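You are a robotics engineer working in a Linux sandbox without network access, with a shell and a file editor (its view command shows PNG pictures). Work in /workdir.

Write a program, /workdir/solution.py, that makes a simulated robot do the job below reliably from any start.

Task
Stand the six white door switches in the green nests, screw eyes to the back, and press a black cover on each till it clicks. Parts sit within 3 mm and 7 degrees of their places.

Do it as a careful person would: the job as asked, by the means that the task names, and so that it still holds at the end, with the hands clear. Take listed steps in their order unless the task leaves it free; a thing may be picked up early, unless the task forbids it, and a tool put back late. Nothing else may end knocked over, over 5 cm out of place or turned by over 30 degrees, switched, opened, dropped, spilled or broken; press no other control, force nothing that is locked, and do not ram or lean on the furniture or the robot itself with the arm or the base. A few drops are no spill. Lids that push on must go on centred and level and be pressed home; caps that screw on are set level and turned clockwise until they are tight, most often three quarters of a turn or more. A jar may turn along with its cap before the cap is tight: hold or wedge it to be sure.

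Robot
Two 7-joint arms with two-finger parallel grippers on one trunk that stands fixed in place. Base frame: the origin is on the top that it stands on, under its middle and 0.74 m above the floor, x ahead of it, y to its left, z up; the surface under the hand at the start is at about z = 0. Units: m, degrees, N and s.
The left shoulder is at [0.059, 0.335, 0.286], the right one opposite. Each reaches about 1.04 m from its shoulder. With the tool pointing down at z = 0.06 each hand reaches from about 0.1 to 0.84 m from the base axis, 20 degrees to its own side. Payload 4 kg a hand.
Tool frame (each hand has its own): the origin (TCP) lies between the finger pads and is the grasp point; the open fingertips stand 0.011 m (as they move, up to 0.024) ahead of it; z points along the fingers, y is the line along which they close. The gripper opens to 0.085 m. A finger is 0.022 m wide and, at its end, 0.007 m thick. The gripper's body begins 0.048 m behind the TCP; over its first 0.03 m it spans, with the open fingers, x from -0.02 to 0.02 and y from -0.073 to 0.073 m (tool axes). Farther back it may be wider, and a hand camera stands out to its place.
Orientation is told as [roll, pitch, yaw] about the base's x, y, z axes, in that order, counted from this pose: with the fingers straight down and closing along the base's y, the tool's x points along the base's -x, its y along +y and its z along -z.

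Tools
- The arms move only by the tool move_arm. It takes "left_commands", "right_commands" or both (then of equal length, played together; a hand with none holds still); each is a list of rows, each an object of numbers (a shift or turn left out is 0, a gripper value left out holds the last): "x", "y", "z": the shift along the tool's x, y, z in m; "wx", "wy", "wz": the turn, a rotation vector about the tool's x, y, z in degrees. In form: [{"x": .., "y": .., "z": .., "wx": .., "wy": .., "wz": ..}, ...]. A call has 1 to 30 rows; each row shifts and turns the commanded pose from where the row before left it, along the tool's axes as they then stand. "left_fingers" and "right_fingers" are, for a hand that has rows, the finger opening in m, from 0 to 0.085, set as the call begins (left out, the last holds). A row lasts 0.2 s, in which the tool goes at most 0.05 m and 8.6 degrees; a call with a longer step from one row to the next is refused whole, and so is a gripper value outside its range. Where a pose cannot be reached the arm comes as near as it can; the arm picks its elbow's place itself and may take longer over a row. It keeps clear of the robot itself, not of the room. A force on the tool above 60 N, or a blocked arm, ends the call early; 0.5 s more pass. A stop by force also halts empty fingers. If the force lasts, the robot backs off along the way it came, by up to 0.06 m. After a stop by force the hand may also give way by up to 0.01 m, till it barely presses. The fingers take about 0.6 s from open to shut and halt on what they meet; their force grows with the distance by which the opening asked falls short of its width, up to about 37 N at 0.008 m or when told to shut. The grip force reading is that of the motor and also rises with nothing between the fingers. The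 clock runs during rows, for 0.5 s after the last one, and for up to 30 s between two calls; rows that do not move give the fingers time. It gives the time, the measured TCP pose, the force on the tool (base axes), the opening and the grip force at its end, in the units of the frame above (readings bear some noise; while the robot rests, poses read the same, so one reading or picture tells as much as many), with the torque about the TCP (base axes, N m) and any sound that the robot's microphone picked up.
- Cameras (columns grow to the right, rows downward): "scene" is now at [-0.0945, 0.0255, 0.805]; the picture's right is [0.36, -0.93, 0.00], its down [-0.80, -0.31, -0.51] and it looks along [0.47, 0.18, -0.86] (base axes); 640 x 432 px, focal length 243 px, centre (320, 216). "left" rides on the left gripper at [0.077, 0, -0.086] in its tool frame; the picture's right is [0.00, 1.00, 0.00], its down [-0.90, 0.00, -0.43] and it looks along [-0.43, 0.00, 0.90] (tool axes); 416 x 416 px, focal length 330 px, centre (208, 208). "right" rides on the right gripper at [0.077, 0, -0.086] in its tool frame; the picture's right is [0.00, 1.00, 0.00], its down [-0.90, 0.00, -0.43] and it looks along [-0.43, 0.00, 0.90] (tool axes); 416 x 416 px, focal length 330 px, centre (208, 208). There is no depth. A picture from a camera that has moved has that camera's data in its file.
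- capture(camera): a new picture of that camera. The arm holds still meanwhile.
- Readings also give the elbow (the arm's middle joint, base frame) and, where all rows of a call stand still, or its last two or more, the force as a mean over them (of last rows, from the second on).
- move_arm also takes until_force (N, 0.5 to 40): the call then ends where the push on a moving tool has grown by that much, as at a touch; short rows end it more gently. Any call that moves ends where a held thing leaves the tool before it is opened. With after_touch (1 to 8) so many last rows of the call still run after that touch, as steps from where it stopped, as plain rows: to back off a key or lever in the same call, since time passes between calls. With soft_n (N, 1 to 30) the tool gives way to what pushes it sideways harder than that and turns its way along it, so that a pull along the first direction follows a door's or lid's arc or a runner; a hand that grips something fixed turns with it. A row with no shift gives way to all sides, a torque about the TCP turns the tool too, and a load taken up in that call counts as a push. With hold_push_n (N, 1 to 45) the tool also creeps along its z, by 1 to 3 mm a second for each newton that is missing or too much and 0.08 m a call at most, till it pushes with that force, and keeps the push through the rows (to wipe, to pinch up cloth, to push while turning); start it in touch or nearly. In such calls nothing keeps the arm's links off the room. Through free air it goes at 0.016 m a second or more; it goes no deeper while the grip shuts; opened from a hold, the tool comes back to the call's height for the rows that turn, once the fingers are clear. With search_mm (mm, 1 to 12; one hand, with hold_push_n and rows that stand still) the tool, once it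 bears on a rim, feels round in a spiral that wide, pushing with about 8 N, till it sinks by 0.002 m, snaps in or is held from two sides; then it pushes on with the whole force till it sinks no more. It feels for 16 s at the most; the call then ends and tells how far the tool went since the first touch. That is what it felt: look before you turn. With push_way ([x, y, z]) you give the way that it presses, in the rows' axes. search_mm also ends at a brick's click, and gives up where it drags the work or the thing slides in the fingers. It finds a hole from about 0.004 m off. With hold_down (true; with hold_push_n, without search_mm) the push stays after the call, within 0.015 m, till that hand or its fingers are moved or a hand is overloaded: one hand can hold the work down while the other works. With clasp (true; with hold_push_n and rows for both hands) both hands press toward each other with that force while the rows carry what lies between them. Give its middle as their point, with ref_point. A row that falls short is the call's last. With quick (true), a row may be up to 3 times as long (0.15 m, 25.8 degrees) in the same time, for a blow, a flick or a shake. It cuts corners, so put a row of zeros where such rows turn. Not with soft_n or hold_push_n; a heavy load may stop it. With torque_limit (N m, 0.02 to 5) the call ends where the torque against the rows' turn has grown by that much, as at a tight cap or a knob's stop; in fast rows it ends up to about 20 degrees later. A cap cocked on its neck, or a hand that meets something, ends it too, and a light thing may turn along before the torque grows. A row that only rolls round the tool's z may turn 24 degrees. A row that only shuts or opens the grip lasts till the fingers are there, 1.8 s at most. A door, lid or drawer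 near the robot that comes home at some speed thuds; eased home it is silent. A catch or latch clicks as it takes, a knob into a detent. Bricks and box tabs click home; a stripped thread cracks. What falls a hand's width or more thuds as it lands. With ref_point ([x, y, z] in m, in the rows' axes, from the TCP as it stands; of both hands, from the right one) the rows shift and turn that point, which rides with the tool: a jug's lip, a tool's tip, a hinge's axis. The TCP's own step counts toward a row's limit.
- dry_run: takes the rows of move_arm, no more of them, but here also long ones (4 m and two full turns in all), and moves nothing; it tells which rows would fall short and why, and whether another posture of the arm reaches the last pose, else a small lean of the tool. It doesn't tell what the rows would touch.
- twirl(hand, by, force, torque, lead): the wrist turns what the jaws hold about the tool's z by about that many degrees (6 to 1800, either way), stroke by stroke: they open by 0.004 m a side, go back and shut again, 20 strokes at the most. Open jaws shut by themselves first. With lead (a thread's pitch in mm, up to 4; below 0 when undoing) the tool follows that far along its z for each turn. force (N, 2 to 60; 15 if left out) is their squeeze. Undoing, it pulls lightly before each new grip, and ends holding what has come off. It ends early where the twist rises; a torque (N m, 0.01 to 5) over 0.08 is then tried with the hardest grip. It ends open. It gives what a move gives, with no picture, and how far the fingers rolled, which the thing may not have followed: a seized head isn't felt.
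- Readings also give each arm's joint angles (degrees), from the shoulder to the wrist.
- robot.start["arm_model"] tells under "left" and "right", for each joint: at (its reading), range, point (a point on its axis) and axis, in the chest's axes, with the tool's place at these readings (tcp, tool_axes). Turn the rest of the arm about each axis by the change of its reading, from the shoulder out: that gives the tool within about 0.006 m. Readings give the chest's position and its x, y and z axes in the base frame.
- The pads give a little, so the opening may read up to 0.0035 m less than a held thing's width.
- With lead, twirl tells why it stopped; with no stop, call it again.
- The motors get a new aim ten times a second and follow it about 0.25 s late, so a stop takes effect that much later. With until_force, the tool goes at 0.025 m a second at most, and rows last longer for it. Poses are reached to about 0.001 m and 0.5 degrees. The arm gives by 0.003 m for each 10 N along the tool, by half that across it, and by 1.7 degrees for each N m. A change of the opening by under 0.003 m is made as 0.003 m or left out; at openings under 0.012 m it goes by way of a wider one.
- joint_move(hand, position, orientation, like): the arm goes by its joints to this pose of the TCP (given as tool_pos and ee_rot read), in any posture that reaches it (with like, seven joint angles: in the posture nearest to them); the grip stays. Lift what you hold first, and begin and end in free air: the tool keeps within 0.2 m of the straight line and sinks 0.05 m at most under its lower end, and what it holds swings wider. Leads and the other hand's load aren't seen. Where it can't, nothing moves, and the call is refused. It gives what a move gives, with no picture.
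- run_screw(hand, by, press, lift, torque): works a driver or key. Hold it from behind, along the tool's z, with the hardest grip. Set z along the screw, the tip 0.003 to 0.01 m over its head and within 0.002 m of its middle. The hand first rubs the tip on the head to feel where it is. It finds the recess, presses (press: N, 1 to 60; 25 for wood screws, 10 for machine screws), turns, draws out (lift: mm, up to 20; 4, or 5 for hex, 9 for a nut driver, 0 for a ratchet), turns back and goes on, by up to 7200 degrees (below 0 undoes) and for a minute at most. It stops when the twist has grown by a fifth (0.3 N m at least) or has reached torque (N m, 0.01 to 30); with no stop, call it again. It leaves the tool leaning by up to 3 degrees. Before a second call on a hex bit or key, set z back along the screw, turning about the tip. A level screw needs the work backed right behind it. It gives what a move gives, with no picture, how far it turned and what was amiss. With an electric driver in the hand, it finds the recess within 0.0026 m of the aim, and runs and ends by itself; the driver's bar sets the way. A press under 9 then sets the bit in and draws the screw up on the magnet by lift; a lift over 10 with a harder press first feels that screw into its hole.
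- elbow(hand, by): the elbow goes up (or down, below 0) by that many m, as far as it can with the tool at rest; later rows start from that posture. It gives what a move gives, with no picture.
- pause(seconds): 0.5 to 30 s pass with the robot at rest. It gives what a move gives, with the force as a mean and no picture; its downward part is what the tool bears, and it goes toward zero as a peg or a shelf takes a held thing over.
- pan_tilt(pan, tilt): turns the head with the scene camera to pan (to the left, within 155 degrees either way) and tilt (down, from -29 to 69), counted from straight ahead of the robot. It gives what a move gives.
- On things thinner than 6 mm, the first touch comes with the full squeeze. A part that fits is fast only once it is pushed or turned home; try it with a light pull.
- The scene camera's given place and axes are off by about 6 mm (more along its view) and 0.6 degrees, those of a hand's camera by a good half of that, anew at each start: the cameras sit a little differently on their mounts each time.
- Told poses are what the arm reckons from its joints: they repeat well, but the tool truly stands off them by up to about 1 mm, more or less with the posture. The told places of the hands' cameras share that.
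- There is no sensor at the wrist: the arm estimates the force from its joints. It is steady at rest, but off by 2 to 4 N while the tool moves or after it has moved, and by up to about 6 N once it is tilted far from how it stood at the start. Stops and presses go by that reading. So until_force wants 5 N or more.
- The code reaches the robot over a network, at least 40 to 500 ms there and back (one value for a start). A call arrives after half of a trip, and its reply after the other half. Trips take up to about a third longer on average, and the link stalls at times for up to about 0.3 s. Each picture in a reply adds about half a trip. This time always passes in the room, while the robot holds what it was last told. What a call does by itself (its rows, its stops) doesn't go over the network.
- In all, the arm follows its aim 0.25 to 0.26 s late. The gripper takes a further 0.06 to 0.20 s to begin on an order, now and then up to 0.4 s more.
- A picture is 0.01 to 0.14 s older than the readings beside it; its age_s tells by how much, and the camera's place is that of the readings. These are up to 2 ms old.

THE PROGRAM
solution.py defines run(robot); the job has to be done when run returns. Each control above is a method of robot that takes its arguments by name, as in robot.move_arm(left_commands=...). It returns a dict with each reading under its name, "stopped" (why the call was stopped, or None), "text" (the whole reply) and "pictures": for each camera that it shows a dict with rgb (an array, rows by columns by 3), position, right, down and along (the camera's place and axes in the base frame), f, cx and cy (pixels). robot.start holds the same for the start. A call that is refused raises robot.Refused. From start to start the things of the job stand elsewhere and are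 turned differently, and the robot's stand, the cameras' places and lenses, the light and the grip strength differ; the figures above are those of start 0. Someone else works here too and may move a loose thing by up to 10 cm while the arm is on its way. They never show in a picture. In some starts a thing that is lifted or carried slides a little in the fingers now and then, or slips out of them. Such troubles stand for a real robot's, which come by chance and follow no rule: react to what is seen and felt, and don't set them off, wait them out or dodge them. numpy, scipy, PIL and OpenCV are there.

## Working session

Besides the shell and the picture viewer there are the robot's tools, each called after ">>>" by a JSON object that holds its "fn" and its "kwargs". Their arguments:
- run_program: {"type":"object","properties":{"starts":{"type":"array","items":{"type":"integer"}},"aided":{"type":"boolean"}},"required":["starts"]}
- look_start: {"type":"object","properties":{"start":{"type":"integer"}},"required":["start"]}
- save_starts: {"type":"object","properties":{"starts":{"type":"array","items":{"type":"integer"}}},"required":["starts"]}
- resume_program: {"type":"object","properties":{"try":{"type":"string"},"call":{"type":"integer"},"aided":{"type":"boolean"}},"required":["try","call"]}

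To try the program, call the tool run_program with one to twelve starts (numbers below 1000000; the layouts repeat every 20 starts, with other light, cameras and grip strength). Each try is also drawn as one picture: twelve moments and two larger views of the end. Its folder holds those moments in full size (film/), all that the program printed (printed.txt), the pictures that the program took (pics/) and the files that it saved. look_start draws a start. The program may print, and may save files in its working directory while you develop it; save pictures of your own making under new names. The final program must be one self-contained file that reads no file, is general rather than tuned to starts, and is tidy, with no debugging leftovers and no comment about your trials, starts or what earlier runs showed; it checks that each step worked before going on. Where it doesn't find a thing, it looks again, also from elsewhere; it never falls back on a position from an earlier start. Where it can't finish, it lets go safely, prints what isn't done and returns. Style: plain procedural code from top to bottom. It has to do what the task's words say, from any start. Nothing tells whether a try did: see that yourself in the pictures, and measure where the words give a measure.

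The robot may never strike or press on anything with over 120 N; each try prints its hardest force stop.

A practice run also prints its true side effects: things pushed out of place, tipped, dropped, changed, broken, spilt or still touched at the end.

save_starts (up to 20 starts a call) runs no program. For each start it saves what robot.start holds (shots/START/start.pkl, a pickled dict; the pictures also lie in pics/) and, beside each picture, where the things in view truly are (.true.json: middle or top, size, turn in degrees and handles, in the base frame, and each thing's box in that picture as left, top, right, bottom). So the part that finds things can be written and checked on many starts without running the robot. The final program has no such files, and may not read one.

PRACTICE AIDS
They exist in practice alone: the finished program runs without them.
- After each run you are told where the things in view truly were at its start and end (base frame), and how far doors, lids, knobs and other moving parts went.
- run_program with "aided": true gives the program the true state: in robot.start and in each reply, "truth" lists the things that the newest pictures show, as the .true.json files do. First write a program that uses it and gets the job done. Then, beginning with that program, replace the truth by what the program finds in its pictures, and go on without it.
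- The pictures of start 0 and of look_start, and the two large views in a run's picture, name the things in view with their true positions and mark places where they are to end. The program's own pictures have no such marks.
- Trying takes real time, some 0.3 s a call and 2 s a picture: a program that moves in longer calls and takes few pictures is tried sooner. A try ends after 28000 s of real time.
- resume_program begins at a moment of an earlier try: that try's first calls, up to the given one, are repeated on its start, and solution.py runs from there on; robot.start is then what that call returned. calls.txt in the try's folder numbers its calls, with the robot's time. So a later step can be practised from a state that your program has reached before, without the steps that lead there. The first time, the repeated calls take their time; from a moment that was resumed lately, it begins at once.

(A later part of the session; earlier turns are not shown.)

```bash
cd /workdir; sed -n '1130,1462p' solution.py
```

```text
def fitting_plans(part, heights, around_nests):
    """Ways to take a part straight into a nest."""
    for hold, hand in product(part.kind.fitting, hands_for(part)):
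        if looks_down(part.pose, hold) and can_hold(hand, part.pose, hold, heights):
            for nest in nests_for(part.kind, hand, hold, around_nests)[:3]:
                yield Record(part=part, hand=hand, grasp=hold, nest=nest, target=seat_pose(part.kind, nest))


def clears_bench(pose, hold):
    tool = pose @ hold.pose
    lowest = (apply(tool, hand_points(round(opening)))[:, 2].min() for opening in (hold.opening, hold.width))
    return tool[2, 2] < -0.5 and all(z > 1.2 for z in lowest)


def released(kind, axes, place=(0, 0)):
    return raised(resting(kind, axes, place), 2)


def shifting_grasps(kind, pose, skew, overhead=True):
    """Grasps of a part as it lies, the most upright first, with nothing between the pads wider than the pinch."""
    down = -pose[2, :3]
    for lean, play, (centre, axis, width), (slide, depth), side in product(LEANS, PLAYS, kind.pinches, BITES, (1, -1)):
        across = side * np.eye(3)[axis]
        level = unit(np.cross(across, down))
        axes = np.c_[level, across, np.cross(level, across)] @ turn(y=lean)
        tip = centre + axes @ (slide, 0, depth)
        x, y, z = ((kind.shape.points - tip) @ axes).T
        if abs(down[axis]) < 0.71 and (np.abs(y[(np.abs(x) < 12) & (z < 1)]) < width / 2 + 0.5).all():
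            hold = grasp(tip, axes @ skew, width, play)
            if looks_down(pose, hold) == overhead and clears_bench(pose, hold):
                yield hold


def onward_ways(kind, rest, around_nests):
    """Hands and grasps with which a part that lies this way up can go on: into a nest, or to the usual way up."""
    if rest is kind.rests[0]:
        return [way for way in product(SIDE, kind.fitting[:2]) if nests_for(kind, *way, around_nests)]
    grasps = (hold for hold in shifting_grasps(kind, resting(kind, rest, (0, 0)), turn())
              if any(clears_bench(released(kind, release), hold) for release in kind.releases))
    return list(product(SIDE, islice(grasps, 2)))


def free_spots(part, rest, ways, heights):
    """Places and turns on open bench, near the fixture first, at which a part can be taken in one of the ways."""
    clear = cv2.dilate(heights, disc(22)) < 1
    places = [apply(job.fixture, (x, y, 0)) for x, y in sorted(product(span(240, 30), span(330, 30)), key=length)]
    places = [place for place in places if clear[tuple(cells(place)[::-1])] and length(place - middle(part)) > 40]
    for place, yaw in product(places[:80:2], range(0, 360, 45)):
        if any(can_hold(hand, resting(part.kind, turn(z=yaw) @ rest, place), hold, heights) for hand, hold in ways):
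            yield place, yaw


def shifting_plans(part, heights, around_nests):
    """Ways to lay a part on open bench: the usual way up, else part of the way there, and a stray even as it is."""
    kind, usual = part.kind, part.kind.rests[0]
    stages = [(usual, kind.releases)] + [(rest, [rest]) for rest in kind.rests[1:]]
    if part.stray:
        stages.append((usual, [part.pose[:3, :3]]))
    for overhead, skew in product((True, False), SKEWS):
        takes = product(shifting_grasps(kind, part.pose, skew, overhead), hands_for(part))
        takes = [(hand, hold) for hold, hand in takes if can_hold(hand, part.pose, hold, heights)]
        for rest, releases in stages if takes else []:
            spots = cycle(free_spots(part, rest, onward_ways(kind, rest, around_nests), heights))
            for release, (hand, hold) in product(releases, takes):
                if clears_bench(released(kind, release), hold):
                    targets = (released(kind, turn(z=yaw) @ release, place) for place, yaw in islice(spots, 24))
                    for target in islice((pose for pose in targets if can_hold(hand, pose, hold, heights)), 1):
                        yield Record(part=part, hand=hand, grasp=hold, nest=None, target=target)


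def gist(plan):
    """What tells one plan from another when tries are counted."""
    where = tuple(np.rint(middle(plan.part) / 30)) if plan.nest is None else plan.nest
    return plan.hand, where, tuple(np.rint(10 * plan.grasp.pose[:3, 0]))


def workable(plan):
    """Whether the whole way of a plan is clear and in reach."""
    hand, hold, heights = plan.hand, plan.grasp, height_map([plan.part])
    take, put = plan.part.pose @ hold.pose, plan.target @ hold.pose
    over, load = raised(take, APPROACH), carried_points(hold.width + 2, plan.part.kind, inv(hold.pose))
    fetch = next(routes(hand, job.aim[hand], over, carried_points(hold.opening + 2), heights), None)
    bring = fetch and next(routes(hand, over, raised(put, APPROACH), load, heights), None)
    if not bring:
        return False
    make_way_for(hand)
    return rehearse(hand, fetch + [[take], [over]] + bring + [[put]])


def choose_plan(kind, tries):
    """The first workable plan not yet tried twice: into a nest if possible, else to a better place. Strays go first."""
    around_nests = height_map(without=[parts[0] for parts in job.fitted if parts and kind is COVER])
    options = product(((fitting_plans, 1), (shifting_plans, 0)), candidates(kind))
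    for (plans, margin), part in sorted(options, key=lambda option: not option[1].stray):
        heights, spent = height_map([part], margin), tries.copy()
        for plan in islice((plan for plan in plans(part, heights, around_nests) if spent[gist(plan)] < 2), 60):
            if workable(plan):
                return plan
            spent[gist(plan)] += 1
    return None


def lose_track_of(part):
    job.loose = except_for(job.loose, [part])
    look_around(part.kind, middle(part))


def holding(hand):
    return job.held is not None and grip_width(hand) > 4


def approach(plan):
    """Bring the open hand over a part; gives a picture of it, taken beforehand if the camera would lie too flat."""
    hand, hold, part = plan.hand, plan.grasp, plan.part
    if hand not in job.calibrated:
        view(middle(part), 400, hands=[hand])
    overhead = looks_down(part.pose, hold)
    earlier = None if overhead else view(middle(part), 280) or view(middle(part), 400)
    make_way_for(hand)
    set_fingers(hand, hold.opening)
    if hand in job.calibrated and travel(hand, raised(part.pose @ hold.pose, APPROACH)):
        return capture(hand) if overhead else earlier
    return None


def pick(plan):
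    """Take a last look at the part, grip it and lift it; says whether it is in the hand."""
    hand, hold, planned = plan.hand, plan.grasp, plan.part
    pic = approach(plan)
    if pic is None:
        return False
    take_stock(pic)
    seen = (part for part in job.loose if part.seen is pic or part.stray)
    part = next((part for part in seen if length(middle(part) - middle(planned)) < 16), None)
    if part is None:
        lose_track_of(planned)
        return False
    if part.kind is not planned.kind or not close(part.pose, planned.pose, 10, 15):
        return False
    take = part.pose @ hold.pose
    if room(height_map([part], margin=0), hand_points(hold.opening), take) < -1:
        return False
    if go_straight(hand, take @ frame((0, 0, -22))) and feel_to(hand, take):
        set_fingers(hand, 0)
        if abs(grip_width(hand) - hold.width) < 3:
            job.loose = except_for(job.loose, [part])
            pose = inv(tool_pose(hand)) @ part.pose
            job.held = Record(kind=part.kind, hand=hand, grasp=hold, pose=inv(hold.pose), origin=part.pose)
            job.held.pose[[0, 2], 3] = pose[[0, 2], 3]
            go_straight(hand, raised(take, APPROACH))
            return True
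        set_fingers(hand, hold.opening)
    go_straight(hand, job.aim[hand] @ frame((0, 0, -APPROACH)))
    lose_track_of(part)
    return False


def let_go(hand):
    """Open the fingers and lift the hand clear."""
    set_fingers(hand, max(job.held.grasp.opening, round(grip_width(hand))))
    job.held = None
    go_straight(hand, raised(job.aim[hand], APPROACH))


def line_up(plan):
    """Bring the held part over its nest, going by a picture of both; gives the tool's pose with the part home."""
    hand, kind = plan.hand, job.held.kind
    for _ in range(4):
        if not holding(hand):
            break
        pic = capture(hand)
        held = find_in_hand(pic)
        if held is None or not refit_fixture(pic):
            break
        put = seat_pose(kind, plan.nest) @ inv(held)
        over = raised(put, kind.hover)
        nearly = raised(over, max(0, job.aim[hand][2, 3] - over[2, 3] - 3))
        if not (in_reach(hand, put) and go_straight(hand, nearly) and feel_to(hand, over)):
            break
        if close(pic.tool, over, 3.5, 2):
            return put
    return None


def height_over(hand, pose):
    return tool_pose(hand)[2, 3] - pose[2, 3]


def work_in(hand, force):
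    """Feel round for the place where the held part sinks in, and there push it down with this force."""
    down = [float(-value) for value in job.aim[hand][2, :3]]
    move(hand, [job.aim[hand]] * 5, hold_push_n=force, search_mm=3, push_way=down)
    job.aim[hand] = tool_pose(hand)


def insert_switch(hand, put):
    """Lower the switch into its pocket; says whether it reached the bottom."""
    feel_to(hand, raised(put, -2), stride=4)
    if 3 < height_over(hand, put) < 18:
        work_in(hand, 10)
    return height_over(hand, put) < 3


def press_cover(hand, put):
    """Set the cover on its switch, work it in if it stands high, and press ever harder; says whether it snapped on."""
    job.heard = ""
    feel_to(hand, raised(put, 1), stride=4)
    if 2.2 < height_over(hand, put) < 9:
        work_in(hand, 30)
    start = job.aim[hand]
    for depth in range(5, 30, 3):
        if "snap" in job.heard or height_over(hand, put) > 4 or job.reading[hand + "_contact_force"][2] > 34:
            break
        move(hand, line(job.aim[hand], raised(start, -depth), 1.5))
    move(hand, line(job.aim[hand], raised(start, height_over(hand, start)), 5))
    return "snap" in job.heard


def fit(plan):
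    """Bring the held part into its nest, in up to three tries; says whether it is home."""
    hand, kind = plan.hand, job.held.kind
    put = plan.target @ inv(job.held.pose)
    if not travel(hand, raised(put, APPROACH)):
        return False
    feel_to(hand, raised(put, kind.hover + 2))
    for _ in range(3):
        put = line_up(plan)
        if put is None:
            break
        if (insert_switch if kind is SWITCH else press_cover)(hand, put):
            return True
        go_straight(hand, raised(job.aim[hand], kind.hover - height_over(hand, put)))
    go_straight(hand, raised(job.aim[hand], APPROACH - kind.hover))
    return False


def lay_down(hand, pose):
    """Lower the held part onto the bench at this pose and let go; says whether it got there."""
    put = pose @ job.held.grasp.pose
    if not (holding(hand) and travel(hand, raised(put, APPROACH))):
        return False
    feel_to(hand, raised(put, -2), stride=4)
    let_go(hand)
    return True


def put_away(hand, pose):
    """Get rid of the held part: lay it at this pose on the bench, or else set it down on what is below the hand."""
    if not lay_down(hand, pose):
        if holding(hand):
            feel_to(hand, raised(job.aim[hand], -job.aim[hand][2, 3]))
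        let_go(hand)


def deliver(plan):
    """Carry the held part to its target, or else back to where it lay, and see where it has ended."""
    hand, kind, nest = plan.hand, job.held.kind, plan.nest
    if nest is not None and fit(plan):
        let_go(hand)
        pic = capture(hand)
        refit_fixture(pic)
        part = find_in_nest(pic, kind, nest)
        job.fitted[nest].append(part or Record(kind=kind, pose=NESTS[nest] @ kind.seat))
        if part is None:
            inspect()
        return
    arrived = nest is None and lay_down(hand, plan.target)
    if not arrived:
        put_away(hand, plan.part.pose)
    place = tool_pose(hand)[:3, 3]
    if not arrived:
        inspect()
    look_around(kind, place)


def fit_all(kind):
    """Fit parts of one kind until no nest is open for them, or nothing more can be done."""
    searches, tries = 0, Counter()
    for _ in range(30):
        if not open_nests(kind):
            break
        for hand in SIDE:
            if job.reading[hand + "_joint angles"][5] < -15:
                unfold_wrist(hand)
        plan = choose_plan(kind, tries)
        if plan:
            tries[gist(plan)] += 1
            if pick(plan):
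                deliver(plan)
        elif searches < 2:
            searches, tries = searches + 1, Counter()
            survey(searches)
            for place in [job.fixture[:3, 3]] + [middle(part) for part in candidates(kind)]:
                look_around(kind, place)
        else:
            break


def assemble():
    """Find the fixture, fit the switches and then the covers, and check them; what is amiss gets a second round."""
    for variant in range(3):
        if job.fixture is None:
            survey(variant)
    if job.fixture is None:
        print("The fixture with the green nests was not found.")
        return
    for _ in range(2):
        fit_all(SWITCH)
        fit_all(COVER)
        inspect()
        if all(len(parts) == COVER.level for parts in job.fitted):
            break


def run(robot):
    vars(job).update(robot=robot, reading=robot.start, heard="", parked=set(), calibrated=set(), held=None, loose=[],
                     fixture=None, fitted=[[] for _ in NESTS], mount=dict.fromkeys(SIDE, MOUNT),
                     free=np.zeros(MAP_SIZE, bool), clutter=np.zeros(MAP_SIZE, bool))
    job.aim = {hand: tool_pose(hand) for hand in SIDE}
    try:
        assemble()
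    except robot.Refused as refusal:
        print("The robot refused a call:", refusal)
        if job.held:
            put_away(job.held.hand, job.held.origin)
    for hand in SIDE:
        park(hand)
    for kind in (SWITCH, COVER):
        missing = sum(len(parts) < kind.level for parts in job.fitted)
        if missing:
            print(f"Not done: the {kind.name} is not fitted in {missing} of the six nests.")
        else:
            print(f"Every nest has its {kind.name}.")
```

```bash
cd /workdir; python3 - <<'E'
import glob,os
def show(run,a,b):
    d='runs/036_start'+run
    pics=[os.path.basename(f)[:3] for f in sorted(glob.glob(d+'/pics/*.json')) if not os.path.basename(f).startswith('000')]
    L=[l.split() for l in open(d+'/calls.txt')]
    caps=[i for i,l in enumerate(L) if l[3]=='capture']
    i,j=caps[pics.index(a)],caps[pics.index(b)]
    print(run,a,b,' '.join('%s:%s(%.1f)'%(L[k][0],L[k][3][:3],float(L[k][1])-float(L[k-1][1])) for k in range(i,j+1)));print()
show('503','203','211')
show('503','181','194')
show('503','248','264')
show('514','261','276')
show('514','284',sorted(os.path.basename(f)[:3] for f in glob.glob('runs/036_start514/pics/*.json') if os.path.basename(f)[:3]>'284')[0])
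show('509','038','060')
show('514','306','320')
E
```

```text
503 203 211 173:cap(0.3) 174:mov(1.6) 175:mov(1.8) 176:mov(1.4) 177:mov(1.4) 178:dry(0.3) 179:mov(2.1) 180:mov(1.9) 181:cap(0.2)

503 181 194 153:cap(0.2) 154:mov(1.6) 155:mov(1.8) 156:mov(1.2) 157:mov(1.3) 158:dry(0.3) 159:mov(3.1) 160:mov(1.4) 161:mov(1.4) 162:dry(0.3) 163:mov(1.8) 164:mov(1.3) 165:cap(0.3)

503 248 264 215:cap(0.3) 216:mov(1.5) 217:mov(1.7) 218:mov(1.2) 219:mov(1.6) 220:dry(0.3) 221:mov(2.7) 222:mov(1.8) 223:mov(1.2) 224:mov(1.4) 225:mov(1.4) 226:dry(0.3) 227:mov(2.2) 228:mov(1.6) 229:cap(0.3)

514 261 276 227:cap(0.1) 228:mov(1.1) 229:mov(1.6) 230:mov(1.1) 231:mov(1.1) 232:dry(0.1) 233:mov(3.0) 234:mov(1.5) 235:mov(1.0) 236:mov(1.1) 237:mov(1.2) 238:dry(0.1) 239:mov(2.7) 240:mov(1.2) 241:cap(0.0)

514 284 293 249:cap(0.1) 250:mov(1.1) 251:mov(1.6) 252:mov(1.5) 253:mov(1.2) 254:dry(0.0) 255:mov(3.0) 256:mov(1.5) 257:cap(0.1)

509 038 060 31:cap(0.2) 32:mov(2.2) 33:mov(1.7) 34:mov(1.2) 35:mov(1.3) 36:dry(0.2) 37:mov(2.9) 38:mov(1.8) 39:cap(0.1) 40:mov(2.5) 41:dry(0.2) 42:mov(2.8) 43:mov(3.1) 44:mov(1.6) 45:mov(1.4) 46:dry(0.3) 47:mov(2.0) 48:mov(1.4) 49:cap(0.2)

514 306 320 269:cap(0.1) 270:mov(2.0) 271:mov(1.6) 272:mov(1.1) 273:mov(1.2) 274:dry(0.1) 275:mov(3.2) 276:mov(2.9) 277:mov(1.1) 278:mov(1.2) 279:dry(0.1) 280:mov(2.0) 281:mov(1.1) 282:cap(0.1)
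```

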